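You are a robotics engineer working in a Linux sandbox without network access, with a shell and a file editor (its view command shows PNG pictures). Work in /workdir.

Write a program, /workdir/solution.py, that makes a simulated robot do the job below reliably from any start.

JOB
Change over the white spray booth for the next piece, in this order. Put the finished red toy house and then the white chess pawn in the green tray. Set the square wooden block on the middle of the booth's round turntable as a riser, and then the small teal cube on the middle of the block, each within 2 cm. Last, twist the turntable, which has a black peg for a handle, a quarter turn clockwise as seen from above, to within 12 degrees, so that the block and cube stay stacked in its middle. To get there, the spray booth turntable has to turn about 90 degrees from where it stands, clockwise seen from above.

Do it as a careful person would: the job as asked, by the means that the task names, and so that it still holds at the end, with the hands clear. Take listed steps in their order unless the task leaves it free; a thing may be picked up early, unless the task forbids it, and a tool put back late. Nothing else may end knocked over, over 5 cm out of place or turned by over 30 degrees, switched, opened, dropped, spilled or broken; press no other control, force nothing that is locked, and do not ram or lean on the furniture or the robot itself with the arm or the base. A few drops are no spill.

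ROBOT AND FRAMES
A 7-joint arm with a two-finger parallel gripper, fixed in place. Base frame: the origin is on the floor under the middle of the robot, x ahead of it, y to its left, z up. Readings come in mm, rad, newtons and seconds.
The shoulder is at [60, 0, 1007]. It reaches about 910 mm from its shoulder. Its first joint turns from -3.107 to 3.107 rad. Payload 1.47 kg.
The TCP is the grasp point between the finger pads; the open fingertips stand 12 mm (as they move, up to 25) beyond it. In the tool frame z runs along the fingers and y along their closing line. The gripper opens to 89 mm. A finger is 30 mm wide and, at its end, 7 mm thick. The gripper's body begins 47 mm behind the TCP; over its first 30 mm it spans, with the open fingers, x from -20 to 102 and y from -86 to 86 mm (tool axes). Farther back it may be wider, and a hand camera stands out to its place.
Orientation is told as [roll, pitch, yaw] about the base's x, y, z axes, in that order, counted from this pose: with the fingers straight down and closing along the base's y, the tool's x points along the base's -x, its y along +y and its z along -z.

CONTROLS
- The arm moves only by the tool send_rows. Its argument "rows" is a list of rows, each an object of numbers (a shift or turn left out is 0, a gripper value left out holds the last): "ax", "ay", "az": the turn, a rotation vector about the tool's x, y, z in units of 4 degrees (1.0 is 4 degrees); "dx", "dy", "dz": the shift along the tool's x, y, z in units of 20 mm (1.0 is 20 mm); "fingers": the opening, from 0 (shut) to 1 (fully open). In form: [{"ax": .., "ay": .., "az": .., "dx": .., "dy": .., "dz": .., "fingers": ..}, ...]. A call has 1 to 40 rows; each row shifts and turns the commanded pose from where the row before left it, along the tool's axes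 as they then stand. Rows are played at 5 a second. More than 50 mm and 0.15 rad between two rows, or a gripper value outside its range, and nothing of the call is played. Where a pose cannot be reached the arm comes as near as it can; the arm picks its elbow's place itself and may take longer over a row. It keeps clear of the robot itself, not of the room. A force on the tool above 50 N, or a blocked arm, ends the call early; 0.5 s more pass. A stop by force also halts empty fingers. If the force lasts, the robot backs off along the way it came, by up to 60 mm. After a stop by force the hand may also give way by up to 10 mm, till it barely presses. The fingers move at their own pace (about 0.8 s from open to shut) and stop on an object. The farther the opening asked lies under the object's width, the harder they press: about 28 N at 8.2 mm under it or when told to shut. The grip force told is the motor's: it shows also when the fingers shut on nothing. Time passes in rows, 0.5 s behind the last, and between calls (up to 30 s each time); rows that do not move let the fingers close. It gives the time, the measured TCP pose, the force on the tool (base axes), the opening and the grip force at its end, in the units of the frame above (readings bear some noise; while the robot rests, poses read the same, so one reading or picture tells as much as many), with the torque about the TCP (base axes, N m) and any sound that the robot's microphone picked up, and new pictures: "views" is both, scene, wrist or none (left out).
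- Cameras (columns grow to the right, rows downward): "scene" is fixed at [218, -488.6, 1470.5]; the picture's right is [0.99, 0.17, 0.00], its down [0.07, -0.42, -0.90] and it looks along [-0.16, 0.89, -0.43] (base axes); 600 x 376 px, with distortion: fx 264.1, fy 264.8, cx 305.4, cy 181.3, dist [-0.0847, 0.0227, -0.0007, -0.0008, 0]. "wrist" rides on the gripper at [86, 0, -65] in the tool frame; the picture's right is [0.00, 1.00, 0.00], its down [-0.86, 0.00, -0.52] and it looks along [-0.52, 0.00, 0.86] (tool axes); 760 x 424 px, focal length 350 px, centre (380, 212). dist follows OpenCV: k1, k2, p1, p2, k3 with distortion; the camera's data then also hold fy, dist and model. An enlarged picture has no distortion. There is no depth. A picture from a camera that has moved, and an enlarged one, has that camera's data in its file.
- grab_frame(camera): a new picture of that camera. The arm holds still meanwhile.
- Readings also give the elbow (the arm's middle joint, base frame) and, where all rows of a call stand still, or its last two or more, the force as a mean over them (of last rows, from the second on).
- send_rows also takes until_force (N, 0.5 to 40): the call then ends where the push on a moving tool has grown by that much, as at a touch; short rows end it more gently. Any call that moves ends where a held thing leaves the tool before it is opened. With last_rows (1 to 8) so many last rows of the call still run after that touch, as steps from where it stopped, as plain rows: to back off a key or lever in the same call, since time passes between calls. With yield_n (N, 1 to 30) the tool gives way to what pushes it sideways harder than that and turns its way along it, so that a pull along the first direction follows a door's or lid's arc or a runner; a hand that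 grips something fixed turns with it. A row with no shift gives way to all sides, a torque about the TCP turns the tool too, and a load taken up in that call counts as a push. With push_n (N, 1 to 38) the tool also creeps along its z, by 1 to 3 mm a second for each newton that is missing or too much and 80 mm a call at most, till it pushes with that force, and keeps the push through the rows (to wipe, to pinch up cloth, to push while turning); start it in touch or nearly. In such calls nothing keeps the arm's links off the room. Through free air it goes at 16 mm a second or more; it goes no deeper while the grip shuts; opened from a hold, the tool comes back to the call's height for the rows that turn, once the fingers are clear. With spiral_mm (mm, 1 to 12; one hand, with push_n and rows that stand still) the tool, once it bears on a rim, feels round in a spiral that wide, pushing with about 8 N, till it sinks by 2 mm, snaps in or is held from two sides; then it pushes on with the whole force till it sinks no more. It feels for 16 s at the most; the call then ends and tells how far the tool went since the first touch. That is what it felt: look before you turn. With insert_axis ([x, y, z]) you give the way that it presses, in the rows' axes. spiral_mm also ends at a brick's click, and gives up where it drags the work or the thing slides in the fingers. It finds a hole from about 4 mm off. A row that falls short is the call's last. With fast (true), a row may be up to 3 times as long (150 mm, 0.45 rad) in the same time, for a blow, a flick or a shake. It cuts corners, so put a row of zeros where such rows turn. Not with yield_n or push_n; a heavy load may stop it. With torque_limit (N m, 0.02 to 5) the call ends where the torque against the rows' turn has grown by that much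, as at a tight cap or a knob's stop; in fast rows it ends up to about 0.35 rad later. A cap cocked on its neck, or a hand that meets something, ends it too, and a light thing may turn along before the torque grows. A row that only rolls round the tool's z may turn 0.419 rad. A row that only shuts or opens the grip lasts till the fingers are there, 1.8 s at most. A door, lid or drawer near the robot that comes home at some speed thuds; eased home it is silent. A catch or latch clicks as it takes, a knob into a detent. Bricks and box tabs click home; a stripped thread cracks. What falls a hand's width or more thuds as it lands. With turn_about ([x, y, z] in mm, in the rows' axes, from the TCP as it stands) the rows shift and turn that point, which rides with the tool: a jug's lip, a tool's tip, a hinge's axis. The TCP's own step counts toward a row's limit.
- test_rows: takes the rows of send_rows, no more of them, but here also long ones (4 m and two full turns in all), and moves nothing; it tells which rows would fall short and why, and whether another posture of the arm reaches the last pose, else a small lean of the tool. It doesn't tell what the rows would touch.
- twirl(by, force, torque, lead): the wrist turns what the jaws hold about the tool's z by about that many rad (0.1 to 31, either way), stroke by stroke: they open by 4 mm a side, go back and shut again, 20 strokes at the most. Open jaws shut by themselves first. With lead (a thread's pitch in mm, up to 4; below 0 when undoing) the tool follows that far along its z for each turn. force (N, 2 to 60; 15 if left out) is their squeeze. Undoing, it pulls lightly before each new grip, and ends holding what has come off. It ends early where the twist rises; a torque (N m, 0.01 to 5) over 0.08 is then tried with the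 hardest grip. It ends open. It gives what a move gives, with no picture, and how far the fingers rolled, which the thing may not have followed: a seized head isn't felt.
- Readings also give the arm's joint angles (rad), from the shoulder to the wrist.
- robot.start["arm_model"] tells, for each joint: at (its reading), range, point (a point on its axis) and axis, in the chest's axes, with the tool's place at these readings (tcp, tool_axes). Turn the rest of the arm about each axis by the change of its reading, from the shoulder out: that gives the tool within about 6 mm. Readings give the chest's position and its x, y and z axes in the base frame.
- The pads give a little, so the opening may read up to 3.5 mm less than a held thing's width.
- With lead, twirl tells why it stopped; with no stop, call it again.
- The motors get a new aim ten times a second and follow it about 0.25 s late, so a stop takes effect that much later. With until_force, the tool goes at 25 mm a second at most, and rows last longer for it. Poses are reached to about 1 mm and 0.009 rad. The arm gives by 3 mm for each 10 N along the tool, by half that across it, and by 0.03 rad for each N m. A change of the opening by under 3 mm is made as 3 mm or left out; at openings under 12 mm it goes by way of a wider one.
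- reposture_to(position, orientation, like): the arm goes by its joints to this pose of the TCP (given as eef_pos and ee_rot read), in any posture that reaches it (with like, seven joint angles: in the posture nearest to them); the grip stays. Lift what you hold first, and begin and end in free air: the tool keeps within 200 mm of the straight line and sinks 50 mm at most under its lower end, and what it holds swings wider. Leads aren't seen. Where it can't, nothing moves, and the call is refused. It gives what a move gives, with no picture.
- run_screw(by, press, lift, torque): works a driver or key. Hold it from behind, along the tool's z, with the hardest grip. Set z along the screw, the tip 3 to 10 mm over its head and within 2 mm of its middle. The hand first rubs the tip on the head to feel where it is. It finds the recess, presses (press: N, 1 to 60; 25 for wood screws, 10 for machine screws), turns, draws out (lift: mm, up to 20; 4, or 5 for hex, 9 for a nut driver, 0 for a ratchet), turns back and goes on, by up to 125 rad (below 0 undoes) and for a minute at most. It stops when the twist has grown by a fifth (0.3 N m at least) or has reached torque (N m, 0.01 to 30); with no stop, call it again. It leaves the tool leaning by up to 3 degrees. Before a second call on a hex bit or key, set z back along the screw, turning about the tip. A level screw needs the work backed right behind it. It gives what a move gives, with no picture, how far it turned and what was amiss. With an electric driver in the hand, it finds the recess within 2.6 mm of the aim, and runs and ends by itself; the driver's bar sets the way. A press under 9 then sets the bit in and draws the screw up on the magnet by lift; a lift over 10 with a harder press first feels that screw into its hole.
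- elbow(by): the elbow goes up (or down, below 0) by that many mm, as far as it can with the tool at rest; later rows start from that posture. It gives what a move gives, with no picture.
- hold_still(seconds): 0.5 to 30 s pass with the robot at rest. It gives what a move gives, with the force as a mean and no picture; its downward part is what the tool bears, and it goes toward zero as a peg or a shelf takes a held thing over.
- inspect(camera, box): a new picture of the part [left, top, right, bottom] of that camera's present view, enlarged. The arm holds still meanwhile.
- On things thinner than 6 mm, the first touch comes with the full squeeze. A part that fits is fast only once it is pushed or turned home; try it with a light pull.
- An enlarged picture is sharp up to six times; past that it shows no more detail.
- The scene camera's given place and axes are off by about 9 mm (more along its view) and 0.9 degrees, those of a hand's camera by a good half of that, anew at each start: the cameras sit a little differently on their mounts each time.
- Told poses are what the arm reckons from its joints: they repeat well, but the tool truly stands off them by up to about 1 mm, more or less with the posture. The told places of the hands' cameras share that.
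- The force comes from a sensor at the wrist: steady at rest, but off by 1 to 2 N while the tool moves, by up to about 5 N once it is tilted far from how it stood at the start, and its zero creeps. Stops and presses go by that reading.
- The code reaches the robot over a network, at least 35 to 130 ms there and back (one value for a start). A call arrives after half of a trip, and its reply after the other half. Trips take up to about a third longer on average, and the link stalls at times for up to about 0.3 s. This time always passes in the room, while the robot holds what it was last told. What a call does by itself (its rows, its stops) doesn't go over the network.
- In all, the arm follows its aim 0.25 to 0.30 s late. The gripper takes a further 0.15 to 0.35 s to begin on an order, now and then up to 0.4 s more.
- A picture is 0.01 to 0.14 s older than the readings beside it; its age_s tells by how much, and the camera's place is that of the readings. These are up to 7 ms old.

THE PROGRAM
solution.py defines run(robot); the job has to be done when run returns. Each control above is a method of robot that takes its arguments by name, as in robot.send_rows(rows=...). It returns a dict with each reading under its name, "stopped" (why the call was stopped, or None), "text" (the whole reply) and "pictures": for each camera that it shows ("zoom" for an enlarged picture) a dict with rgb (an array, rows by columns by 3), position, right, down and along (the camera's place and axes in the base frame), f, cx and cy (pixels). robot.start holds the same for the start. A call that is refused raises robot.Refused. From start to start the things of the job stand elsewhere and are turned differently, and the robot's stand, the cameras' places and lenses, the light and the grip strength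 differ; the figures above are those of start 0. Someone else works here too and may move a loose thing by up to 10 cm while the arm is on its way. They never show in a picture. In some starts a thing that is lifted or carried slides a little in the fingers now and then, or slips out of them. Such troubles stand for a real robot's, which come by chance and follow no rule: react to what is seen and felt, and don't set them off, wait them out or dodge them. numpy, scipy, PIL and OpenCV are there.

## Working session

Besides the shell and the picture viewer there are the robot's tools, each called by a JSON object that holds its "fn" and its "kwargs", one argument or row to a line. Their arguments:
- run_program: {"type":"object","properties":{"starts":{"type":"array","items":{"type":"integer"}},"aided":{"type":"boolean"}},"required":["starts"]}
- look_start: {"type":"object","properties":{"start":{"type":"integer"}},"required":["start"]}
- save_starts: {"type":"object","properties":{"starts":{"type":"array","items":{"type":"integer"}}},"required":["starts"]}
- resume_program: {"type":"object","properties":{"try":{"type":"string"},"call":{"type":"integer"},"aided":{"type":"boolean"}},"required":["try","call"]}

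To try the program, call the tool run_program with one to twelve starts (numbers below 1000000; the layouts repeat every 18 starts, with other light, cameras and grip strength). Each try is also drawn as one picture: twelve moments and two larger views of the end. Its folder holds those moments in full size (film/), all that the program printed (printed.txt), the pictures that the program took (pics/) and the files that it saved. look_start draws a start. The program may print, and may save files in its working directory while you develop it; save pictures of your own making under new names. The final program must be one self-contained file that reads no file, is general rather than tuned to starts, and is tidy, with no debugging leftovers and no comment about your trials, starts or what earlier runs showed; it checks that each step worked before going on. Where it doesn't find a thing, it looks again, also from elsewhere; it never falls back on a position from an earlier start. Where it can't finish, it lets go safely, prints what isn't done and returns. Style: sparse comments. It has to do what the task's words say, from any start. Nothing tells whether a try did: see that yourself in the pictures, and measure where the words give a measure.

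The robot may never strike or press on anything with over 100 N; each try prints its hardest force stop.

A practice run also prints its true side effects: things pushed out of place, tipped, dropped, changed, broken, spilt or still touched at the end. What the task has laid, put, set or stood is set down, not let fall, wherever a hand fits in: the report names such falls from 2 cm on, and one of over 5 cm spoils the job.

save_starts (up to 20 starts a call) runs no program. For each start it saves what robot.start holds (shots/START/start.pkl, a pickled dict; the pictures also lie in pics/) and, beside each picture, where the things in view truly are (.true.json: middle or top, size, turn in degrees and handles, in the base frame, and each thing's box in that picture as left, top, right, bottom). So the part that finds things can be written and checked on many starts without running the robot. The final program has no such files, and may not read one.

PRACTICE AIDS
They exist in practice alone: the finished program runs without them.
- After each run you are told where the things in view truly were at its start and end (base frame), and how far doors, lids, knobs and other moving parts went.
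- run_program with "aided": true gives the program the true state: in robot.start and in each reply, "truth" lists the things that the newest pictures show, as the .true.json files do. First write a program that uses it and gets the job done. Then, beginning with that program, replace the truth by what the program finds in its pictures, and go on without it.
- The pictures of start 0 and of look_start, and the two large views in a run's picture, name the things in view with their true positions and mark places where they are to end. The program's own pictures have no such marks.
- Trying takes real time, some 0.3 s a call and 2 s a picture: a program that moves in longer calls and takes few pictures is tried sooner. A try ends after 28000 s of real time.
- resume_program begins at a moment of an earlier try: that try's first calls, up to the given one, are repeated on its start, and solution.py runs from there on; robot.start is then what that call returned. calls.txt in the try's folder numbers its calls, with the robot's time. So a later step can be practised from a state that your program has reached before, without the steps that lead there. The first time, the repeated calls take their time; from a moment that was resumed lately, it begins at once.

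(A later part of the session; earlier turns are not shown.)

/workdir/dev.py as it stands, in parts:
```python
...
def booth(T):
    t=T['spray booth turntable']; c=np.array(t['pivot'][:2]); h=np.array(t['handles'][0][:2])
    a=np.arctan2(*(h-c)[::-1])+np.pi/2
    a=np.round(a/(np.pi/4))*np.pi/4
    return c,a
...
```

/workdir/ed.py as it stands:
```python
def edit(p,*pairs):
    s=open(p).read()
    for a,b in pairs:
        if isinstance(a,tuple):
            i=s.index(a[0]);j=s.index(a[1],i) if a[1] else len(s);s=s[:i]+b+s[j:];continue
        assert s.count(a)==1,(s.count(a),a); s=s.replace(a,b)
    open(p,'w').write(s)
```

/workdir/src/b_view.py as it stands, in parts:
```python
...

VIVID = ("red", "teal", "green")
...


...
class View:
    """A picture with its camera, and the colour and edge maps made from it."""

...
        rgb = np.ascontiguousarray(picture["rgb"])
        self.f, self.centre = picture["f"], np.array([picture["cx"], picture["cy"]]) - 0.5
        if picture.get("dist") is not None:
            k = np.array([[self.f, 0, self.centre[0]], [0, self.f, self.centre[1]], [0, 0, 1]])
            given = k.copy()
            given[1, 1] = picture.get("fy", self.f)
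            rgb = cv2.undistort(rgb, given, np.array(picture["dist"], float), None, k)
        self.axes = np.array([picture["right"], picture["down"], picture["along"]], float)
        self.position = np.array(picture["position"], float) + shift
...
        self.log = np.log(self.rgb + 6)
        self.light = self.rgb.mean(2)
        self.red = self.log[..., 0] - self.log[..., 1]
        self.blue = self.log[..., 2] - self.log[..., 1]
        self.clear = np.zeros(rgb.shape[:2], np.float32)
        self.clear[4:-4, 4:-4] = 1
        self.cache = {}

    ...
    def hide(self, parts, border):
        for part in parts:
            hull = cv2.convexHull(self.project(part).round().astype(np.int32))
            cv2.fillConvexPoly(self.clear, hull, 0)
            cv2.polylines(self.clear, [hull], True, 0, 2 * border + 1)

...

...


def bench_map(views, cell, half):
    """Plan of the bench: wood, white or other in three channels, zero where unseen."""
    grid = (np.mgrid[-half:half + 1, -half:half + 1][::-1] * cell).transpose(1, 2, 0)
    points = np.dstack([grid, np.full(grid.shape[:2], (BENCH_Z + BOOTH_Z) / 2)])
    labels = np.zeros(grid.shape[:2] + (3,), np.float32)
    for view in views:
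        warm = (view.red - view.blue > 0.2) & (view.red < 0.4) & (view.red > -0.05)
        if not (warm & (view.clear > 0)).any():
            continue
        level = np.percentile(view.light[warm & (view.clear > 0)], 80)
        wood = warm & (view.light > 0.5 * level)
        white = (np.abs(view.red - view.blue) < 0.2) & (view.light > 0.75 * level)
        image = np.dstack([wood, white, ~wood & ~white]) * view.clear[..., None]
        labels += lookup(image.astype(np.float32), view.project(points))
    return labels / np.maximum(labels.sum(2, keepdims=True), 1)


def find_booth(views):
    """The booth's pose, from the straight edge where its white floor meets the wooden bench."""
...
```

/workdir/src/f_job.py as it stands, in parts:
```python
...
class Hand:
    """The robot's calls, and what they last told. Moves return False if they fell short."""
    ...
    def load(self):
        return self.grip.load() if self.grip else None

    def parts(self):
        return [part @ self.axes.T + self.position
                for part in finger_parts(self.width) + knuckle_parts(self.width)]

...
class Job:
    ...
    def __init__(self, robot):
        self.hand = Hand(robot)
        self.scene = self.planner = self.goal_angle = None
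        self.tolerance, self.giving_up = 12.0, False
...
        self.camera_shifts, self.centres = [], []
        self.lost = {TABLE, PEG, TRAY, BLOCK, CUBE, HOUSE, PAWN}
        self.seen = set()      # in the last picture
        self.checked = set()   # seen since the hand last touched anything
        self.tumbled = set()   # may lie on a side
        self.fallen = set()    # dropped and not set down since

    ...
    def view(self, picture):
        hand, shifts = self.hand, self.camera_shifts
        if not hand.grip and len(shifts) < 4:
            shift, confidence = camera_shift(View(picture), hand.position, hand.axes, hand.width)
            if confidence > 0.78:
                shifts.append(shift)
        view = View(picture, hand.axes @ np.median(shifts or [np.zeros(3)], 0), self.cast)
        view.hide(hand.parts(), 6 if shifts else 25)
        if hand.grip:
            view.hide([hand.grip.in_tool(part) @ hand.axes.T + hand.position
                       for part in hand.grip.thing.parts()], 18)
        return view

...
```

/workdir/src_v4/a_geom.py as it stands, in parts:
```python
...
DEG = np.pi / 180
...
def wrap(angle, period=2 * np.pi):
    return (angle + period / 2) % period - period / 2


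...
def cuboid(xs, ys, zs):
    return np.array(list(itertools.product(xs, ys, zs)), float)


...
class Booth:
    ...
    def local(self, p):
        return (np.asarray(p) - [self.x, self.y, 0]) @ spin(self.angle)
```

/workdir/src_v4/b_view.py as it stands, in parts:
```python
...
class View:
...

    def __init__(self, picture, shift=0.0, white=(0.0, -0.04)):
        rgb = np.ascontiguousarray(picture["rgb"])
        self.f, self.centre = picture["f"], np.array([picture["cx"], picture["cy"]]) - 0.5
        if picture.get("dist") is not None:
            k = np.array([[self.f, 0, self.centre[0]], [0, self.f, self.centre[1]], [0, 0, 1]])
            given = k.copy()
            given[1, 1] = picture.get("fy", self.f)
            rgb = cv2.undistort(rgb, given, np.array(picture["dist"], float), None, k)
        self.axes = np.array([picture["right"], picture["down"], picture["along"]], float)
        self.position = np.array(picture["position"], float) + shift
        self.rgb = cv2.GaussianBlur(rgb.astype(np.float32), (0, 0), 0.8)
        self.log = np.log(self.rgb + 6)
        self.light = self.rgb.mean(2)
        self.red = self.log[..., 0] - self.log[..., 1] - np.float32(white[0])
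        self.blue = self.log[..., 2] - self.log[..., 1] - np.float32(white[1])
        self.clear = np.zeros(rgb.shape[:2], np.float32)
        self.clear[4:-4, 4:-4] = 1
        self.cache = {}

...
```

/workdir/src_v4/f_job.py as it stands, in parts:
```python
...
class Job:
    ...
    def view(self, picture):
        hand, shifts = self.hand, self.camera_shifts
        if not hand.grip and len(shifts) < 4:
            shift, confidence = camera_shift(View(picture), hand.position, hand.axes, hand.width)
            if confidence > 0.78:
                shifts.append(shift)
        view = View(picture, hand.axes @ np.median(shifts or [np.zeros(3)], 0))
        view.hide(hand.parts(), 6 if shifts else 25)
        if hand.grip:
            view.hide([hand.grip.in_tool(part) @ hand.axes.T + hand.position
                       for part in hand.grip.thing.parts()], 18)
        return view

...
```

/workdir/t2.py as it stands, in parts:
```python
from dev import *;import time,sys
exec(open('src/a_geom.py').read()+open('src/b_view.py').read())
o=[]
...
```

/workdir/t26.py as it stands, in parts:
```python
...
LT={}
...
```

```bash
cd /workdir && export OMP_NUM_THREADS=1 OPENBLAS_NUM_THREADS=1; python3 - <<'E'
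from ed import edit
edit('src/b_view.py',
("""VIVID = ("red", "teal", "green")
""", """VIVID = ("red", "teal", "green")
WOOD = np.array([0.14, -0.26])  # the bench's log ratios of red and blue to green in white light
"""),
("shift=0.0, white=(0.0, -0.04)):", "shift=0.0, cast=(0.0, 0.0)):"),
("""        self.rgb = cv2.GaussianBlur(rgb.astype(np.float32), (0, 0), 0.8)
""", """        gains = np.exp(-np.float32([cast[0], 0, cast[1]]))
        self.rgb = cv2.GaussianBlur(rgb * gains, (0, 0), 0.8)
"""),
(" - np.float32(white[0])", ""), (" - np.float32(white[1])", ""),
("""def bench_map(""", '''def colour_cast(view):
    """The cast that best explains the bright pixels as wooden bench and white booth."""
    bright = view.light > 0.55 * np.percentile(view.light, 95)
    colours = np.c_[view.red[bright], view.blue[bright]][::40]
    casts = cuboid(*[np.arange(-0.3, 0.301, 0.015)] * 2, [0])[:, :2]
    wood, white = (np.exp(-np.sum((casts[:, None] + own - colours) ** 2, 2) / 0.05 ** 2).mean(1)
                   for own in (WOOD, 0))
    return casts[np.argmax(wood * (white + 0.01))]


def bench_map('''))
edit('src/f_job.py',
("""        self.camera_shifts, self.centres = [], []
""", """        self.cast = colour_cast(View(robot.start["pictures"]["wrist"]))
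        self.camera_shifts, self.centres = [], []
"""),
("np.median(shifts or [np.zeros(3)], 0))", "np.median(shifts or [np.zeros(3)], 0), self.cast)"))
E
cat > t27.py <<'E'
import sys;A=sys.argv[1:]
exec(open('/workdir/t26.py').read().split("if __name__")[0])
R={int(r[0]):r for r in np.load('cast.npy')}
def aug(rgb,rng,k):
    if not k: return rgb,np.zeros(2)
    c=rng.normal(size=2)*.06;x=rgb*np.exp([c[0],0,c[1]])*np.exp(rng.normal()*.2)
    x=255*(np.clip(x,0,255)/255)**np.exp(rng.normal()*.1);x=cv2.GaussianBlur(x,(0,0),rng.uniform(.1,1.2))+rng.normal(size=x.shape)*rng.uniform(0,4)
    return np.clip(x,0,255).astype(np.uint8),c
def one(a):
    s,k=a;d,_=load(s);h=Hand(type('R',(),{'start':d}));p=dict(d['pictures']['wrist']);p['rgb'],c0=aug(p['rgb'],np.random.default_rng([s,k]),k)
    c=colour_cast(View(p));v=View(p,0,c);v.hide(h.parts(),25);b=find_booth([v]);B=LT[s%18]
    e=[np.nan]*3 if b is None else [wrap(b.angle-B.angle)/DEG,*B.local([b.x,b.y,0])[:2]]
    return [s,k,*c,*(c-c0-(R[s][4:6]-WOOD)),*e]
if __name__=='__main__':
  from multiprocessing import Pool
  with Pool(2) as P: O=np.array(P.map(one,[(s,k) for s in S for k in range(int(A[0]))]))
  np.set_printoptions(precision=2);np.save('t27.npy',O)
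  for m in (O[:,1]==0,O[:,1]>0):
    if m.any(): print(m.sum(),'cast err / booth err pct',np.nanpercentile(np.abs(O[m,4:]),[50,95,100],axis=0),'not found',O[m&np.isnan(O[:,-1]),:2].astype(int).tolist())
  print(O[(np.abs(O[:,6])>5)|(np.abs(O[:,4:6]).max(1)>.12)|(np.abs(O[:,7])>40)])
E
time python3 t27.py 4; head -c 1500 ev.py
```

```text
132 cast err / booth err pct [[  0.01   0.01   0.52   4.     8.68]
 [  0.02   0.03   2.34  13.09 116.41]
 [  0.02   0.05   6.65  46.86 193.98]] not found []
396 cast err / booth err pct [[  0.01   0.01   0.52   3.75   8.18]
 [  0.02   0.05   2.04  12.52 108.62]
 [  0.04   0.09   5.02  44.71 195.38]] not found [[5, 2], [19, 1], [27, 2], [32, 3], [312, 1], [313, 3]]
[[313.     0.     0.    -0.09   0.01  -0.01   6.65  46.86 -95.77]
 [313.     1.    -0.04  -0.04   0.01  -0.     5.02  44.27 -97.58]
 [313.     2.    -0.01  -0.03   0.01  -0.01   4.54  44.71 -94.01]]
# offline detector evaluation on aided runs
exec(open('/workdir/t6.py').read())
import time
NM={'toy house':HOUSE,'chess pawn':PAWN,'wooden block':BLOCK,'test cube':CUBE,'green tray':TRAY}
KIND={k.name:k for k in (HOUSE,PAWN,BLOCK,CUBE,TRAY,PEG,TABLE)}
def frames(pattern):
    for r in sorted(sum((glob.glob(f'/workdir/runs/{p}') for p in pattern.split(',')),[])):
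        try: D=pickle.load(open(r+'/data.pkl','rb'))
        except Exception: continue
        fs=sorted(glob.glob(r+'/pics/*wrist.png'))[1:]
        for d,f in zip(D,fs):
            d['file']=f;d['run']=r;d['allshifts']=D[-1]['shifts'];yield d
def mkview(d,shift=None):
    P=dict(d['pic'],rgb=cv2.imread(d['file'])[...,::-1].copy())
    sh=np.median(d['allshifts'] or [np.zeros(3)],0) if shift is None else shift
    v=View(P,d['axes']@sh);v.hide([p@d['axes'].T+d['position'] for p in finger_parts(d['width'])+knuckle_parts(d['width'])],6)
    if d['held']:
        n,r,p,y=d['held'];v.hide(Thing(KIND[n],KIND[n].rests[r],p,y).parts(),18)
    return v
def mkscene(d):
    T=d['truth'];t=T['spray booth turntable'];sc=Scene(Booth(*t['pivot'][:2],round(d['booth'][2]/(np.pi/4))*np.pi/4));sc.doubt=0
    sc.things[TABLE]=Thing(TABLE,TABLE.rests[0],np.array([*t['pivot'][:2],920.]));sc.things[PEG]=Thing(PEG,PEG.rests[0],np.array([*t['handles'][0][:2],930.]))
    for n,k in NM.items():
        if n in T and not (d['held'] and d['held'][0]==k.name):
            t=T[n];tip=t.get('tilt',0)>8 and k is not CUBE
            sc.things[k]
real	1m34.910s
user	2m52.490s
sys	0m13.364s
```

```bash
cd /workdir && cat mk.sh && wc -l src/*.py && awk 'length>100' src/*.py && cat src/a_geom.py src/b_view.py
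```

```text
#!/bin/bash
cd /workdir; cat src/[a-y]_*.py > solution.py
case "$1" in final) ;; cheat) sed 's/__CHEAT__/True/' z_dev.py >> solution.py;; *) sed 's/__CHEAT__/False/' z_dev.py >> solution.py;; esac
python3 -m py_compile solution.py
   82 src/a_geom.py
  195 src/b_view.py
  215 src/c_match.py
  198 src/d_plan.py
  302 src/e_planner.py
  511 src/f_job.py
 1503 total
"""Spray booth changeover: clear the turntable, stack block and cube on it, turn it."""
import itertools
from contextlib import suppress
from dataclasses import dataclass

import cv2
import numpy as np
from scipy.spatial.transform import Rotation

UP = np.array([0.0, 0.0, 1.0])
DEG = np.pi / 180
FINGERS_DOWN = np.diag([-1.0, 1.0, -1.0])
OPEN = 88.9

# Sizes of the furniture in mm. The booth frame has its origin under the turntable's
# middle, u into the booth and v to the left.
BENCH_Z, BOOTH_Z, TABLE_Z, TRAY_FLOOR = 900.0, 906.0, 930.0, 3.0
BENCH_U, BENCH_V = -315.0, 480.0
BOOTH_U, BOOTH_V, BACK_U, HEADER_Z = -150.0, 280.0, 180.0, 1290.0
TABLE_R, PEG_ORBIT = 110.0, 90.0


class Failed(Exception):
    pass


def wrap(angle, period=2 * np.pi):
    return (angle + period / 2) % period - period / 2


def unit(v):
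    return v / np.maximum(np.linalg.norm(v, axis=-1, keepdims=True), 1e-9)


def spin(angle):
    c, s = np.cos(angle), np.sin(angle)
    return np.array([[c, -s, 0], [s, c, 0], [0, 0, 1]])


def bearing(v):
    return float(np.arctan2(v[1], v[0]))


def tool_axes(heading, tilt):
    """Fingers leaning by tilt toward heading, closing level, with the camera uppermost."""
    ch, sh, ct, st = np.cos(heading), np.sin(heading), np.cos(tilt), np.sin(tilt)
    return np.stack([np.stack([ct * ch, ct * sh, st], -1),
                     np.stack([sh, -ch, 0 * sh], -1),
                     np.stack([st * ch, st * sh, -ct], -1)], -1)


def fingertip(opening):
    """How far the fingertips stand beyond the TCP: they swing on 55 mm links."""
    return np.sqrt(55.0 ** 2 - (np.asarray(opening) / 2 - 9) ** 2) - 30


def cuboid(xs, ys, zs):
    return np.array(list(itertools.product(xs, ys, zs)), float)


def lathe(*rings, sides=16):
    a = np.arange(sides) * 2 * np.pi / sides
    return np.vstack([np.c_[r * np.cos(a), r * np.sin(a), np.full(sides, z)] for r, z in rings])


def rounded_rectangle(length, width, radius, z):
    a = np.linspace(0, np.pi / 2, 4)
    corner = np.c_[length / 2 - radius * (1 - np.cos(a)), width / 2 - radius * (1 - np.sin(a))]
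    return np.vstack([cuboid((-x, x), (-y, y), [z]) for x, y in corner])


@dataclass(frozen=True)
class Booth:
    x: float
    y: float
    angle: float

    def base(self, u, v, z):
        return np.stack(np.broadcast_arrays(u, v, z), -1) @ spin(self.angle).T + [self.x, self.y, 0]

    def local(self, p):
        return (np.asarray(p) - [self.x, self.y, 0]) @ spin(self.angle)


# ---------------------------------------------------------------- seeing

VIVID = ("red", "teal", "green")
WOOD = np.array([0.14, -0.26])  # the bench's log ratios of red and blue to green in white light


def finger_parts(opening):
    tip, parts = fingertip(opening), []
    for side in (-1, 1):
        for width, inner, outer, end in ((14, 0, 2, 1), (15, 1.6, 7, 0), (15, 1.6, 8.3, 14)):
            ys = side * (opening / 2 + np.array([inner, outer]))
            parts.append(cuboid((-width, width), ys, (tip - 45, tip - end)))
    return parts


def knuckle_parts(opening):
    tip, half = fingertip(opening), opening / 2
    return [np.vstack([cuboid((-16, 16), (side * half, side * (half + 20)), [tip - 32]),
                       cuboid((-16, 16), (0, side * (half + 50)), [tip - 68])]) for side in (-1, 1)]


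def ramp(x, low, high):
    return np.clip((x - low) / (high - low), 0, 1)


def lookup(image, px):
    """Bilinear samples of an image at pixel positions of any shape."""
    flat = px.reshape(-1, 2).astype(np.float32)
    count = len(flat)
    flat = np.vstack([flat, np.zeros((-count % 512, 2), np.float32)]).reshape(-1, 512, 2)
    out = cv2.remap(image, flat, None, cv2.INTER_LINEAR)
    return out.reshape(-1, *image.shape[2:])[:count].reshape(px.shape[:-1] + image.shape[2:])


class View:
    """A picture with its camera, and the colour and edge maps made from it."""

    def __init__(self, picture, shift=0.0, cast=(0.0, 0.0)):
        rgb = np.ascontiguousarray(picture["rgb"])
        self.f, self.centre = picture["f"], np.array([picture["cx"], picture["cy"]]) - 0.5
        if picture.get("dist") is not None:
            k = np.array([[self.f, 0, self.centre[0]], [0, self.f, self.centre[1]], [0, 0, 1]])
            given = k.copy()
            given[1, 1] = picture.get("fy", self.f)
            rgb = cv2.undistort(rgb, given, np.array(picture["dist"], float), None, k)
        self.axes = np.array([picture["right"], picture["down"], picture["along"]], float)
        self.position = np.array(picture["position"], float) + shift
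        gains = np.exp(-np.float32([cast[0], 0, cast[1]]))
        self.rgb = cv2.GaussianBlur(rgb * gains, (0, 0), 0.8)
        self.log = np.log(self.rgb + 6)
        self.light = self.rgb.mean(2)
        self.red = self.log[..., 0] - self.log[..., 1]
        self.blue = self.log[..., 2] - self.log[..., 1]
        self.clear = np.zeros(rgb.shape[:2], np.float32)
        self.clear[4:-4, 4:-4] = 1
        self.cache = {}

    def project(self, points):
        q = (points - self.position) @ self.axes.T
        return self.centre + self.f * q[..., :2] / np.maximum(q[..., 2:], 1.0)

    def sees(self, points):
        return lookup(self.clear, self.project(points)) > 0.99

    def hide(self, parts, border):
        for part in parts:
            hull = cv2.convexHull(self.project(part).round().astype(np.int32))
            cv2.fillConvexPoly(self.clear, hull, 0)
            cv2.polylines(self.clear, [hull], True, 0, 2 * border + 1)

    def colour(self, name):
        """How well each pixel agrees with a named colour, from 0 to 1."""
        if name not in self.cache:
            red, blue, light = self.red, self.blue, self.light
            if name == "red":
                m = ramp(red, 0.4, 0.7) * ramp(blue, -0.55, -0.4)
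            elif name == "teal":
                m = ramp(-red, 0.15, 0.45) * ramp(blue, -0.2, -0.08) * ramp(-blue, -0.33, -0.23)
            elif name == "green":
                m = ramp(-red, 0.08, 0.25) * ramp(-blue, 0.06, 0.18)
            elif name == "wood":
                m = ramp(red - blue, 0.08, 0.2) * ramp(red, -0.1, -0.02) * ramp(-red, -0.6, -0.45)
                m = np.maximum(m, self.colour("teal"))  # the cube may stand on the block
            elif name == "white":
                m = (ramp(blue - red, -0.32, -0.18) * ramp(-np.abs(red), -0.3, -0.15)
                     * ramp(light, 25, 55))
            elif name == "black":
                around = cv2.dilate(cv2.GaussianBlur(light, (0, 0), 3), np.ones((45, 45)))
                m = ramp((around + 6) / (light + 6), 1.3, 1.8) * ramp(-light, -130, -90)
                m = m * ramp(-red, -0.7, -0.4)
            else:
                m = np.ones_like(light)
            self.cache[name] = m.astype(np.float32)
        return self.cache[name]

    def gradient(self, name):
        """Image gradient (d/dx and d/dy of three channels) that outlines a named colour."""
        key = "gradient", name in VIVID and name
        if key not in self.cache:
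            r, g, b = np.moveaxis(self.rgb, 2, 0)
            if name in VIVID:
                lead = {"red": r - g, "teal": b - r, "green": g - (r + b) / 2}[name]
                lead = np.maximum(lead, 0)
                image = 0.5 * lead / (cv2.dilate(lead, np.ones((7, 7))) + 12)
                image = np.dstack([image, 0.6 * np.log(self.light + 15), 0 * image])
            else:
                image = np.dstack([np.log(self.light + 15), self.red * 0.7, self.blue * 0.7])
            image = image.astype(np.float32)
            self.cache[key] = [cv2.Sobel(image, -1, *d, scale=1 / 8) for d in ((1, 0), (0, 1))]
        return self.cache[key]

    def edge(self, name, px, normals):
        """Strength of edges across the normals, less that of edges along them."""
        gx, gy = (lookup(g, px) for g in self.gradient(name))
        nx, ny = normals[..., :1], normals[..., 1:]
        across = np.linalg.norm(gx * nx + gy * ny, axis=-1)
        along = np.linalg.norm(gx * ny - gy * nx, axis=-1)
        return np.maximum(across - 0.7 * along, 0)

    def edge_maps(self, name):
        """For eight directions, whether there is an edge near each pixel, from 0 to 1."""
        key = "edges", name in VIVID and name
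        if key not in self.cache:
            grid = np.mgrid[:self.clear.shape[0], :self.clear.shape[1]][::-1].transpose(1, 2, 0)
            maps = [ramp(self.edge(name, grid, np.float32(spin(angle)[:2, 0])), 0.008, 0.035)
                    for angle in np.arange(8) * np.pi / 8]
            maps = np.stack([cv2.dilate(m, np.ones((4, 4))) for m in maps])
            self.cache[key] = np.where(self.clear > 0, maps, 0.35)
        return self.cache[key]


def colour_cast(view):
    """The cast that best explains the bright pixels as wooden bench and white booth."""
    bright = view.light > 0.55 * np.percentile(view.light, 95)
    colours = np.c_[view.red[bright], view.blue[bright]][::40]
    casts = cuboid(*[np.arange(-0.3, 0.301, 0.015)] * 2, [0])[:, :2]
    wood, white = (np.exp(-np.sum((casts[:, None] + own - colours) ** 2, 2) / 0.05 ** 2).mean(1)
                   for own in (WOOD, 0))
    return casts[np.argmax(wood * (white + 0.01))]


def bench_map(views, cell, half):
    """Plan of the bench: wood, white or other in three channels, zero where unseen."""
    grid = (np.mgrid[-half:half + 1, -half:half + 1][::-1] * cell).transpose(1, 2, 0)
    points = np.dstack([grid, np.full(grid.shape[:2], (BENCH_Z + BOOTH_Z) / 2)])
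    labels = np.zeros(grid.shape[:2] + (3,), np.float32)
    for view in views:
        warm = (view.red - view.blue > 0.2) & (view.red < 0.4) & (view.red > -0.05)
        if not (warm & (view.clear > 0)).any():
            continue
        level = np.percentile(view.light[warm & (view.clear > 0)], 80)
        wood = warm & (view.light > 0.5 * level)
        white = (np.abs(view.red - view.blue) < 0.2) & (view.light > 0.75 * level)
        image = np.dstack([wood, white, ~wood & ~white]) * view.clear[..., None]
        labels += lookup(image.astype(np.float32), view.project(points))
    return labels / np.maximum(labels.sum(2, keepdims=True), 1)


def find_booth(views):
    """The booth's pose, from the straight edge where its white floor meets the wooden bench."""
    cell, half = 3.0, 380
    labels = bench_map(views, cell, half)
    wood, white = (cv2.dilate((labels[..., k] > 0.5).astype(np.uint8), np.ones((5, 5)))
                   for k in (0, 1))
    lines = cv2.HoughLines(wood & white, 2, DEG, 70)
    if lines is None:
        return None
    points = (np.argwhere(wood & white)[:, ::-1] - half) * cell
    u, v = np.mgrid[-435:-80:10, -800:801:10]
    model = np.zeros(u.shape + (3,))
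    model[u < BENCH_U - 25] = -0.5, -0.5, 0
    model[(u > BENCH_U) & (u < BOOTH_U)] = 0.5, -1, -0.5
    best = (0.0, None)
    for rho, theta in lines[:40, 0]:
        normal = np.array([np.cos(theta), np.sin(theta)])
        offset = (rho - half * normal.sum()) * cell
        for tolerance in (10, 8, 7):
            near = points[np.abs(points @ normal - offset) < tolerance]
            normal = np.linalg.eigh(np.cov(near.T))[1][:, 0]
            normal *= np.sign(normal @ near.mean(0))
            offset = normal @ near.mean(0)
        side = np.array([-normal[1], normal[0]])
        origin = (offset - BOOTH_U) * normal + np.median(near @ side) * side
        guess = Booth(*origin, bearing(normal))
        seen = lookup(labels, guess.base(u, v, 0)[..., :2] / cell + half)
        before, behind = (seen[np.abs(u[:, 0] - BOOTH_U - d) < 6].mean(0) for d in (-15, 12))
        evidence = before[:, 0] * behind[:, 1] - behind[:, 0]
        windows = np.convolve(evidence, np.ones(int(BOOTH_V / 5) + 1), "same")
        score = windows.max() * np.sum(model * seen) if windows.max() > 12 else 0
        if score > best[0]:
            middle = v[0, windows > windows.max() - 1].mean()
            best = score, Booth(*guess.base(0, middle, 0)[:2], guess.angle)
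    return best[1]
```

```bash
cd /workdir && cat src/c_match.py src/d_plan.py
```

```text
class Rest:
    """A kind of thing in one of the attitudes in which it can lie on a level top."""

    def __init__(self, parts, period, grips=(), roll=0.0, pitch=0.0):
        turn = Rotation.from_euler("xy", [roll, pitch], degrees=True).as_matrix()
        points = np.vstack(parts) @ turn.T
        low, high = points.min(0), points.max(0)
        origin = np.r_[(low + high)[:2] / 2, low[2]]
        self.parts = [part @ turn.T - origin for part in parts]
        self.size, self.period = high - low, period * DEG
        self.grips = [(bearing(turn @ axis), width, turn @ point - origin, cost)
                      for axis, width, point, cost in grips if abs((turn @ axis)[2]) < 0.2]


@dataclass(frozen=True)
class Kind:
    name: str
    colour: str
    rests: tuple
    flat_top: bool = False


def make_kinds():
    """Shapes are lists of convex parts; a grip is (closing axis, width, point, cost)."""
    x, y, z = np.eye(3)
    gable = [(-20, 0), (20, 0), (20, 26), (0, 44), (-20, 26)]
    house = [np.array([[a, b, c] for a, c in gable for b in (-16, 16)], float),
             cuboid((6.5, 13.5), (-3.5, 3.5), (30, 44))]
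    walls = [(y, 32, 18 * z, 0), (x, 40, 15 * z, 0), (z, 44, 22 * z, 1.5)]
    pawn = [lathe((15, 0), (15, 5), (9, 10)), lathe((9, 10), (5.5, 30)),
            lathe((5.5, 30), (10, 33), (5, 35)), lathe((5, 35), (8, 41), (8, 46), (1, 51))]
    block = [cuboid((-30, 30), (-30, 30), (-15, 15))]
    sides = [(x, 60, 0 * z, 0), (y, 60, 0 * z, 0)]
    cube = [cuboid((-12.5, 12.5), (-12.5, 12.5), (-12.5, 12.5))]
    tray = np.vstack([rounded_rectangle(187, 118, 18, 0), rounded_rectangle(199, 130, 18, 34)])
    table = lathe((TABLE_R, 0), (TABLE_R, 10), sides=48)
    return (
        Kind("house", "red", (Rest(house, 360, walls), Rest(house, 360, walls, pitch=90),
                              Rest(house, 360, walls, pitch=-90), Rest(house, 360, walls, roll=90),
                              Rest(house, 360, walls, pitch=-138))),
        Kind("pawn", "white", (
            Rest(pawn, 0, [(y, 20, 34 * z, 0)]),
            Rest(pawn, 360, [(y, 30, 4 * z, 0), (y, 20, 32 * z, 0.3)], pitch=99))),
        Kind("block", "wood", (Rest(block, 90, sides), Rest(block, 180, sides, pitch=90)), True),
        Kind("cube", "teal", (Rest(cube, 90, [(x, 25, 0 * z, 0), (y, 25, 0 * z, 0)]),)),
        Kind("tray", "green", (Rest([tray], 180),)),
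        Kind("peg", "black", (Rest([lathe((8, 0), (8, 30))], 0, [(y, 17, 23 * z, 0)]),), True),
        Kind("turntable", "any", (Rest([table], 0),), True))


HOUSE, PAWN, BLOCK, CUBE, TRAY, PEG, TABLE = make_kinds()


@dataclass
class Thing:
    kind: Kind
    rest: Rest
    position: np.ndarray
    yaw: float = 0.0
    score: float = 0.0
    share: float = 1.0

    def merit(self):
        return self.score * min(1, self.share + 0.25) + 0.08 * (self.rest is self.kind.rests[0])

    def parts(self):
        return [part @ spin(self.yaw).T + self.position for part in self.rest.parts]

    def middle(self):
        return self.position + UP * self.rest.size[2] / 2

    def top(self):
        return self.position[2] + self.rest.size[2]

    def local(self, points):
        return (points - self.position) @ spin(self.yaw)

    def covers(self, points, inset=0.0):
        return np.all(np.abs(self.local(points)[..., :2]) < self.rest.size[:2] / 2 - inset, -1)


def outline(view, parts, count, flat_top=False):
    """Points on the outline of convex parts, their normals in the picture, and inner points."""
    if flat_top:
        parts = [parts[0], parts[0][parts[0][:, 2] > parts[0][:, 2].max() - 0.1]]
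    hulls = []
    for part in parts:
        px = view.project(part)
        order = cv2.convexHull(px.astype(np.float32), returnPoints=False)[:, 0]
        step = np.roll(px[order], -1, 0) - px[order]
        hulls.append((part[order], px[order], unit(step[:, ::-1] * [1, -1]), np.hypot(*step.T)))
    spacing = sum(hull[3].sum() for hull in hulls) / (count * len(hulls) ** 0.5)
    points, normals, inner = [], [], []
    for k, (corners, _, normal, length) in enumerate(hulls):
        ends = np.cumsum(length)
        at = np.arange(min(spacing, ends[-1]) / 2, ends[-1], spacing)
        side = np.searchsorted(ends, at)
        share = ((ends[side] - at) / length[side])[:, None]
        p = share * corners[side] + (1 - share) * corners[(side + 1) % len(corners)]
        keep = np.ones(len(p), bool)
        for j, (_, px, other, _) in enumerate(hulls):
            if j != k and not (flat_top and k == 0):
                depth = np.max(np.sum((view.project(p)[:, None] - px) * other, 2), 1)
                keep &= depth < -0.5 if flat_top else depth > 0.2 * np.sign(k - j)
        points.append(p[keep])
        normals.append(normal[side[keep]])
        middle = corners.mean(0)
        inner += [middle + 0.78 * (p[::2] - middle), middle + 0.4 * (p[1::4] - middle)]
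    return np.vstack(points), np.vstack(normals), np.vstack(inner)


def edge_step(view, colour, points, normals, motions, reach):
    """The amounts of the given motions that bring outline points onto the nearest edges."""
    px = view.project(points)
    offsets = np.linspace(-reach, reach, 4 * reach + 1)
    probes = px[:, None] + offsets[:, None] * normals[:, None]
    strength = view.edge(colour, probes, normals[:, None]) * (lookup(view.clear, probes) > 0.99)
    peak = np.argmax(strength * np.exp(-0.7 * (offsets / reach) ** 2), 1)
    near = (np.abs(offsets - offsets[peak, None]) < 1.6) * strength ** 3 + 1e-15
    miss = near @ offsets / near.sum(1)
    weight = ramp(strength[np.arange(len(px)), peak], 0.006, 0.04) * view.sees(points)
    slopes = np.stack([np.sum((view.project(points + m) - px) * normals, 1) for m in motions], 1)
    step = np.zeros(len(motions))
    for tolerance in (reach, reach / 2, 1.0):
        w = weight / (1 + ((miss - slopes @ step) / tolerance) ** 2)
        step = np.linalg.solve(slopes.T * w @ slopes + 0.3 * np.eye(len(step)), slopes.T * w @ miss)
    return step


def match_score(view, kind, parts):
    """From 0 to 1: sharp edges with the right colour within; and the outline's share in view."""
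    points, normals, inner = outline(view, parts, 120, kind.flat_top)
    seen, filled = view.sees(points), view.sees(inner)
    if seen.mean() < 0.45 or not filled.any():
        return 0.0, 0.0
    probes = view.project(points)[:, None] + np.array([-1, 0, 1, -4, 4])[:, None] * normals[:, None]
    strength = view.edge(kind.colour, probes, normals[:, None])
    sharp = ramp(strength[:, :3].max(1) - strength[:, 3:].mean(1), 0.004, 0.025)
    fill = lookup(view.colour(kind.colour), view.project(inner[filled])).mean()
    return float(sharp[seen].mean() * ramp(fill, 0.2, 0.85)), float(seen.mean())


def refine(view, thing, reaches=(6, 4, 2, 2)):
    kind, thing = thing.kind, Thing(thing.kind, thing.rest, thing.position.copy(), thing.yaw)
    radius = np.linalg.norm(thing.rest.size[:2]) / 2
    for reach in reaches:
        points, normals, _ = outline(view, thing.parts(), 120, kind.flat_top)
        turning = np.cross(UP, points - thing.position) / radius * (thing.rest.period > 0)
        step = edge_step(view, kind.colour, points, normals, [*np.eye(3)[:2], turning], reach)
        thing.position[:2] += step[:2]
        thing.yaw += step[2] / radius
    thing.score, thing.share = match_score(view, kind, thing.parts())
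    return thing


def search(view, kind, rests, support, spots):
    """The best matches of a kind among candidate places, whose heights come from support."""
    edges = view.edge_maps(kind.colour)
    colour = np.where(view.clear > 0, view.colour(kind.colour), 0.55)
    limit = np.array(view.clear.shape[::-1]) - 1

    def pixels(points, places):
        return np.clip(view.project(places[:, None] + points).round(), 0, limit).astype(int).T

    spots = np.c_[spots[:, :2], support(kind, spots)]
    spots = spots[np.isfinite(spots[:, 2])]
    found = []
    for rest in rests:
        height = np.vstack(rest.parts)[:, 2].mean()
        core = lathe((0.2 * rest.size.min(), height), sides=5)
        places = spots[view.sees(spots + UP * height)]
        if not len(places):
            continue
        x, y = pixels(core, places)
        places = places[colour[y, x].mean(0) > 0.45]
        cells = np.unique(np.floor(places / [60, 60, 15]), axis=0, return_inverse=True)[1].ravel()
        turn = 6.0 / np.linalg.norm(rest.size[:2])
        for cell in np.unique(cells):
            group, best = places[cells == cell], Thing(kind, rest, None, score=-1)
            middle = group.mean(0)
            for yaw in np.arange(0, max(rest.period, turn), turn):
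                parts = Thing(kind, rest, middle, yaw).parts()
                points, normals, inner = outline(view, parts, 40, kind.flat_top)
                bins = np.round(np.arctan2(*normals.T[::-1]) * 8 / np.pi).astype(int) % 8
                x, y = pixels(points - middle, group)
                score = edges[bins[:, None], y, x].mean(0)
                x, y = pixels(inner[::2] - middle, group)
                score *= ramp(colour[y, x].mean(0), 0.2, 0.85)
                if score.max() > best.score:
                    best = Thing(kind, rest, group[score.argmax()], yaw, score.max())
            found.append(best)
    found.sort(key=lambda thing: -thing.score)
    return sorted((refine(view, thing) for thing in found[:8]), key=Thing.merit, reverse=True)


def camera_shift(view, position, axes, opening):
    """How far the hand's camera sits from its told place, judged by the fingertips it sees."""
    def tips(offset):
        parts = [(part - offset) @ axes.T + position for part in finger_parts(opening)]
        points, normals, _ = outline(view, parts, 500)
        keep = ((points - position) @ axes + offset)[:, 2] > fingertip(opening) - 24
        return points[keep], normals[keep]

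    def contrast(points, normals, gap):
        px, level = view.project(points), view.log[..., 1].copy()
        return ramp(lookup(level, px + gap * normals) - lookup(level, px - gap * normals), 0, 0.5)

    points, normals = tips(0)
    offsets = cuboid(*[np.arange(-14, 14.1, 2)] * 3)
    offset = offsets[contrast(points - (offsets @ axes.T)[:, None], normals, 5).mean(1).argmax()]
    for reach in (8, 5, 3, 2):
        offset = offset - edge_step(view, "any", *tips(offset), axes.T, reach)
    return offset, float(contrast(*tips(offset), 2).mean())


# ---------------------------------------------------------------- planning
# A pose is (x, y, z, heading, tilt) of the TCP. Bodies are balls: (x, y, z, radius, least gap,
# wanted gap). Obstacles are upright boxes: (x, y, yaw, half x, half y, rounding, bottom, top).

STAND_MAST = (-120, 170, 0, 30, 30, 30, 0, 1700)
HOVER, RELEASE = 62.0, 14.0
NO_SWIVEL = (1, 1, 0, 1, 1, 1, 1)


class ArmModel:
    def __init__(self, start):
        model = start["arm_model"]
        chest, origin = np.array(start["chest axes"]), np.array(start["chest position"])
        self.at, self.range = np.array(model["at"]), np.array(model["range"])
        self.points = np.array(model["point"]) @ chest + origin
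        self.axes = unit(np.array(model["axis"]) @ chest)
        self.tcp = np.array(model["tcp"]) @ chest + origin
        self.tool = (np.array(model["tool_axes"]) @ chest).T
        self.cross = np.cross(np.eye(3), self.axes[:, None])
        self.shoulder = self.points[1]

    def forward(self, q):
        """TCP, tool axes, and each joint's point and axis, for many postures at once."""
        turn, shift = np.broadcast_to(np.eye(3), (len(q), 3, 3)), np.zeros((len(q), 3))
        points, axes = [], []
        for k, angle in enumerate((q - self.at).T[..., None, None]):
            points.append(turn @ self.points[k] + shift)
            axes.append(turn @ self.axes[k])
            cross = self.cross[k]
            turn = turn @ (np.eye(3) + np.sin(angle) * cross
                           + (1 - np.cos(angle)) * (cross @ cross))
            shift = points[-1] - turn @ self.points[k]
        return turn @ self.tcp + shift, turn @ self.tool, np.stack(points, 1), np.stack(axes, 1)

    def track(self, q, poses, steps, free=1.0):
        """Postures near q that reach the poses, and what is left of the error in mm."""
        wanted = tool_axes(poses[:, 3], poses[:, 4])
        for k in range(steps + 1):
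            tcp, tool, points, axes = self.forward(q)
            error = np.hstack([poses[:, :3] - tcp, 150 * np.cross(tool, wanted, axis=1).sum(2)])
            if k == steps:
                return q, np.linalg.norm(error, axis=1)
            slopes = np.concatenate([np.cross(axes, tcp[:, None] - points), 300 * axes], 2)
            slopes = slopes * np.reshape(free, (-1, 1))
            system = slopes.transpose(0, 2, 1) @ slopes + 200 * np.eye(6)
            step = (slopes @ np.linalg.solve(system, error[..., None]))[..., 0]
            q = q + step * 0.5 / np.maximum(np.abs(step).max(1, keepdims=True), 0.5)

    def radial(self, points):
        return np.arctan2(points[..., 1] - self.shoulder[1], points[..., 0] - self.shoulder[0])

    def solve(self, poses):
        """Postures with the elbow on top."""
        q = np.tile([0, -0.2, 0, 2.1, 0, 1.2, 0], (len(poses), 1))
        q[:, 0] = self.radial(poses)
        q[:, 5] -= poses[:, 4]
        q[:, 6] = q[:, 0] - poses[:, 3]
        return self.track(q, poses, 14, NO_SWIVEL)

    def slack(self, q, error):
        """1 where the joints have room to move; below 0 at a limit, stretched or folded up."""
        room = np.minimum(q - self.range[:, 0], self.range[:, 1] - q).min(1)
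        terms = (room - 0.05) / 0.2, (q[:, 3] - 0.6) / 0.4, (q[:, 1] + 1.3) / 0.3, (4 - error) / 2
        return np.min(np.broadcast_arrays(*terms), 0)

    def balls(self, q):
        _, tool, points, axes = self.forward(q)
        elbow, wrist, forearm = points[:, 3], points[:, 5], axes[:, 4]
        corner = wrist - tool[..., 2] * 3 + np.cross(axes[:, 5], tool[..., 2]) * -76
        flange = corner + tool[..., 2] * 70
        balls = [(corner, 53), (flange, 44), ((corner + wrist) / 2, 50), ((flange + wrist) / 2, 48),
                 *[(elbow - aside * axes[:, 3], 66) for aside in (0, 45, 90)]]
        # The forearm bends aside to hold the wrist from one end of its axis.
        for back, aside, radius in ((0, -22, 48), (0, 25, 48), (0, 66, 50), (55, 66, 48),
                                    (70, 10, 50), (110, 58, 48), (160, 28, 52), (215, 0, 50),
                                    (270, 0, 52), (330, 0, 60)):
            balls.append((wrist - back * forearm - aside * axes[:, 5], radius))
        return np.stack([np.c_[p, np.tile([r, 10, 45], (len(q), 1))] for p, r in balls], 1)


def hand_balls(opening):
    tip, half = fingertip(opening), opening / 2
    body = [(0, 0, -140, 46), (-36, 0, -74, 25), (-36, 0, -98, 25),
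            (90, 0, -70, 28), (60, 0, -95, 18)]
    fingers = []
    for side in (-1, 1):
        body += [(0, side * 28, -70, 29), (0, side * 22, -105, 36),
                 (0, side * (half + 14), tip - 48, 15), (0, side * (half * 0.6 + 46), -62, 15)]
        fingers += [(x, side * (half + 3.5), tip - back, 4)
                    for x in (-12, -4, 4, 12) for back in (3, 10)]
        fingers += [(x, side * (half + 5), tip - back, 6.5)
                    for x in (-10, 0, 10) for back in (20, 32)]
    return (np.c_[body, np.tile([2, 16], (len(body), 1))],
            np.c_[fingers, np.tile([0, 10], (len(fingers), 1))])


def thing_balls(thing):
    radius = 5.0
    x, y = thing.rest.size[:2] / 2 - radius + 1
    if thing.rest.period:
        ring = [p for p in cuboid(np.linspace(-x, x, 4), np.linspace(-y, y, 4), [radius])
                if abs(p[0]) > x - 1 or abs(p[1]) > y - 1]
    else:
        ring = lathe((x, radius), sides=8)
    centres = ring @ spin(thing.yaw).T + thing.position
    return np.c_[centres, np.tile([radius, 0, 14], (len(centres), 1))]


def thing_boxes(thing):
    (x, y, z), (a, b) = thing.position, thing.rest.size[:2] / 2
    if thing.kind is not TRAY:
        return [(x, y, thing.yaw, a, b, 0 if thing.rest.period else a, z, thing.top())]
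    walls = [((side * (a - 3), 0), (3, b)) for side in (-1, 1)]
    walls += [((0, side * (b - 3)), (a, 3)) for side in (-1, 1)]
    return [(*(spin(thing.yaw)[:2, :2] @ at + [x, y]), thing.yaw, *half, 0, z, thing.top())
            for at, half in walls]


def furniture_boxes(booth, doubt):
    """Floors and walls; the side walls are thickened by the doubt in the booth's place."""
    def box(us, vs, zs):
        middle = booth.base(np.mean(us), np.mean(vs), 0)
        return (*middle[:2], booth.angle, np.ptp(us) / 2, np.ptp(vs) / 2, 0, *zs)

    deep, tall = (BOOTH_U, 400), (BENCH_Z, 1370)
    floors = [box((BENCH_U - 5, 400), (-2000, 2000), (0, BENCH_Z)),
              box(deep, (-BOOTH_V, BOOTH_V), (BENCH_Z, BOOTH_Z))]
    side = np.array([BOOTH_V - 14 - doubt, BOOTH_V + 2 + doubt])
    walls = [box(deep, side, tall), box(deep, -side, tall),
             box((BACK_U, 400), (-BOOTH_V, BOOTH_V), tall),
             box((BOOTH_U - 12, 400), (-side[1], side[1]), (HEADER_Z, 1370)),
             box((BOOTH_U - 35, BOOTH_U), (-240 - doubt, -200 + doubt), (1305, 1355)),
             # The bench right of the booth is taken up by the sprayer and the press.
             box((BOOTH_U - 40, 400), (-1200, 4 - BOOTH_V + doubt), (BENCH_Z, 1120))]
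    return floors, walls


def beside(x, y, box):
    """Level distance from a box, below 0 within its outline."""
    bx, by, yaw, a, b, rounding = np.float32(box[:6])
    dx, dy, c, s = x - bx, y - by, np.cos(yaw), np.sin(yaw)
    du, dv = np.abs(c * dx + s * dy) - (a - rounding), np.abs(c * dy - s * dx) - (b - rounding)
    return outside(du, dv) - rounding


def outside(a, b):
    return np.hypot(np.maximum(a, 0), np.maximum(b, 0)) + np.minimum(np.maximum(a, b), 0)


def ease(balls, boxes):
    """Per leading index: 1 with all wanted gaps kept, 0 at a least gap, below 0 when too close."""
    x, y, z, radius, least, wanted = np.moveaxis(balls.astype(np.float32), -1, 0)
    gaps = np.min([outside(beside(x, y, box), np.maximum(box[6] - z, z - box[7]))
                   for box in np.float32(boxes)], 0)
    return np.minimum(((gaps - radius - least) / (wanted - least)).min(-1), 1)


def frames(poses):
    return poses[:, :3], tool_axes(poses[:, 3], poses[:, 4])


def carried(balls, places, axes):
    """Balls given in the tool frame, at each of the tool's places."""
    out = np.tile(balls, (len(places), 1, 1))
    out[..., :3] = balls[:, :3] @ axes.transpose(0, 2, 1) + places[:, None]
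    return out


def penalty(easiness):
    return (1 - np.minimum(easiness, 1)) ** 2 + 20 * np.maximum(-easiness, 0) + 5 * (easiness < 0)


def span(a, b):
    """Length of a move, with turns counted as the hand's rim sweeps them."""
    return np.linalg.norm((b - a) * [1, 1, 1, 220, 220], axis=-1)


def raised(poses, height):
    return poses + np.multiply.outer(height, [0, 0, 1, 0, 0])


def skimming(poses, balls, boxes, clearance):
    """The poses at the heights that take the balls just over the boxes, by even slopes."""
    x, y, z, radius = np.moveaxis(np.float32(carried(balls, *frames(poses))[..., :4]), -1, 0)
    tops = np.max([box[7] - 1.5 * np.maximum(beside(x, y, box) - radius - 12, 0)
                   for box in boxes], 0)
    return raised(poses, (np.maximum(tops, BENCH_Z) + radius - z).max(1) + clearance)


def grip_pose(point, floor, width, heading, tilt):
    """The pose that takes a point between the pads with the fingertips clear of the floor."""
    axes, tip = tool_axes(heading, tilt), fingertip(width)
    height = max(point[2] + (tip - 11) * np.cos(tilt),
                 floor + 3.5 + tip * np.cos(tilt) + 15 * np.sin(tilt))
    behind = np.r_[axes[:2, 2], 0] * (tip - 11)
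    return np.r_[(point - behind)[:2], height, heading, tilt]
```

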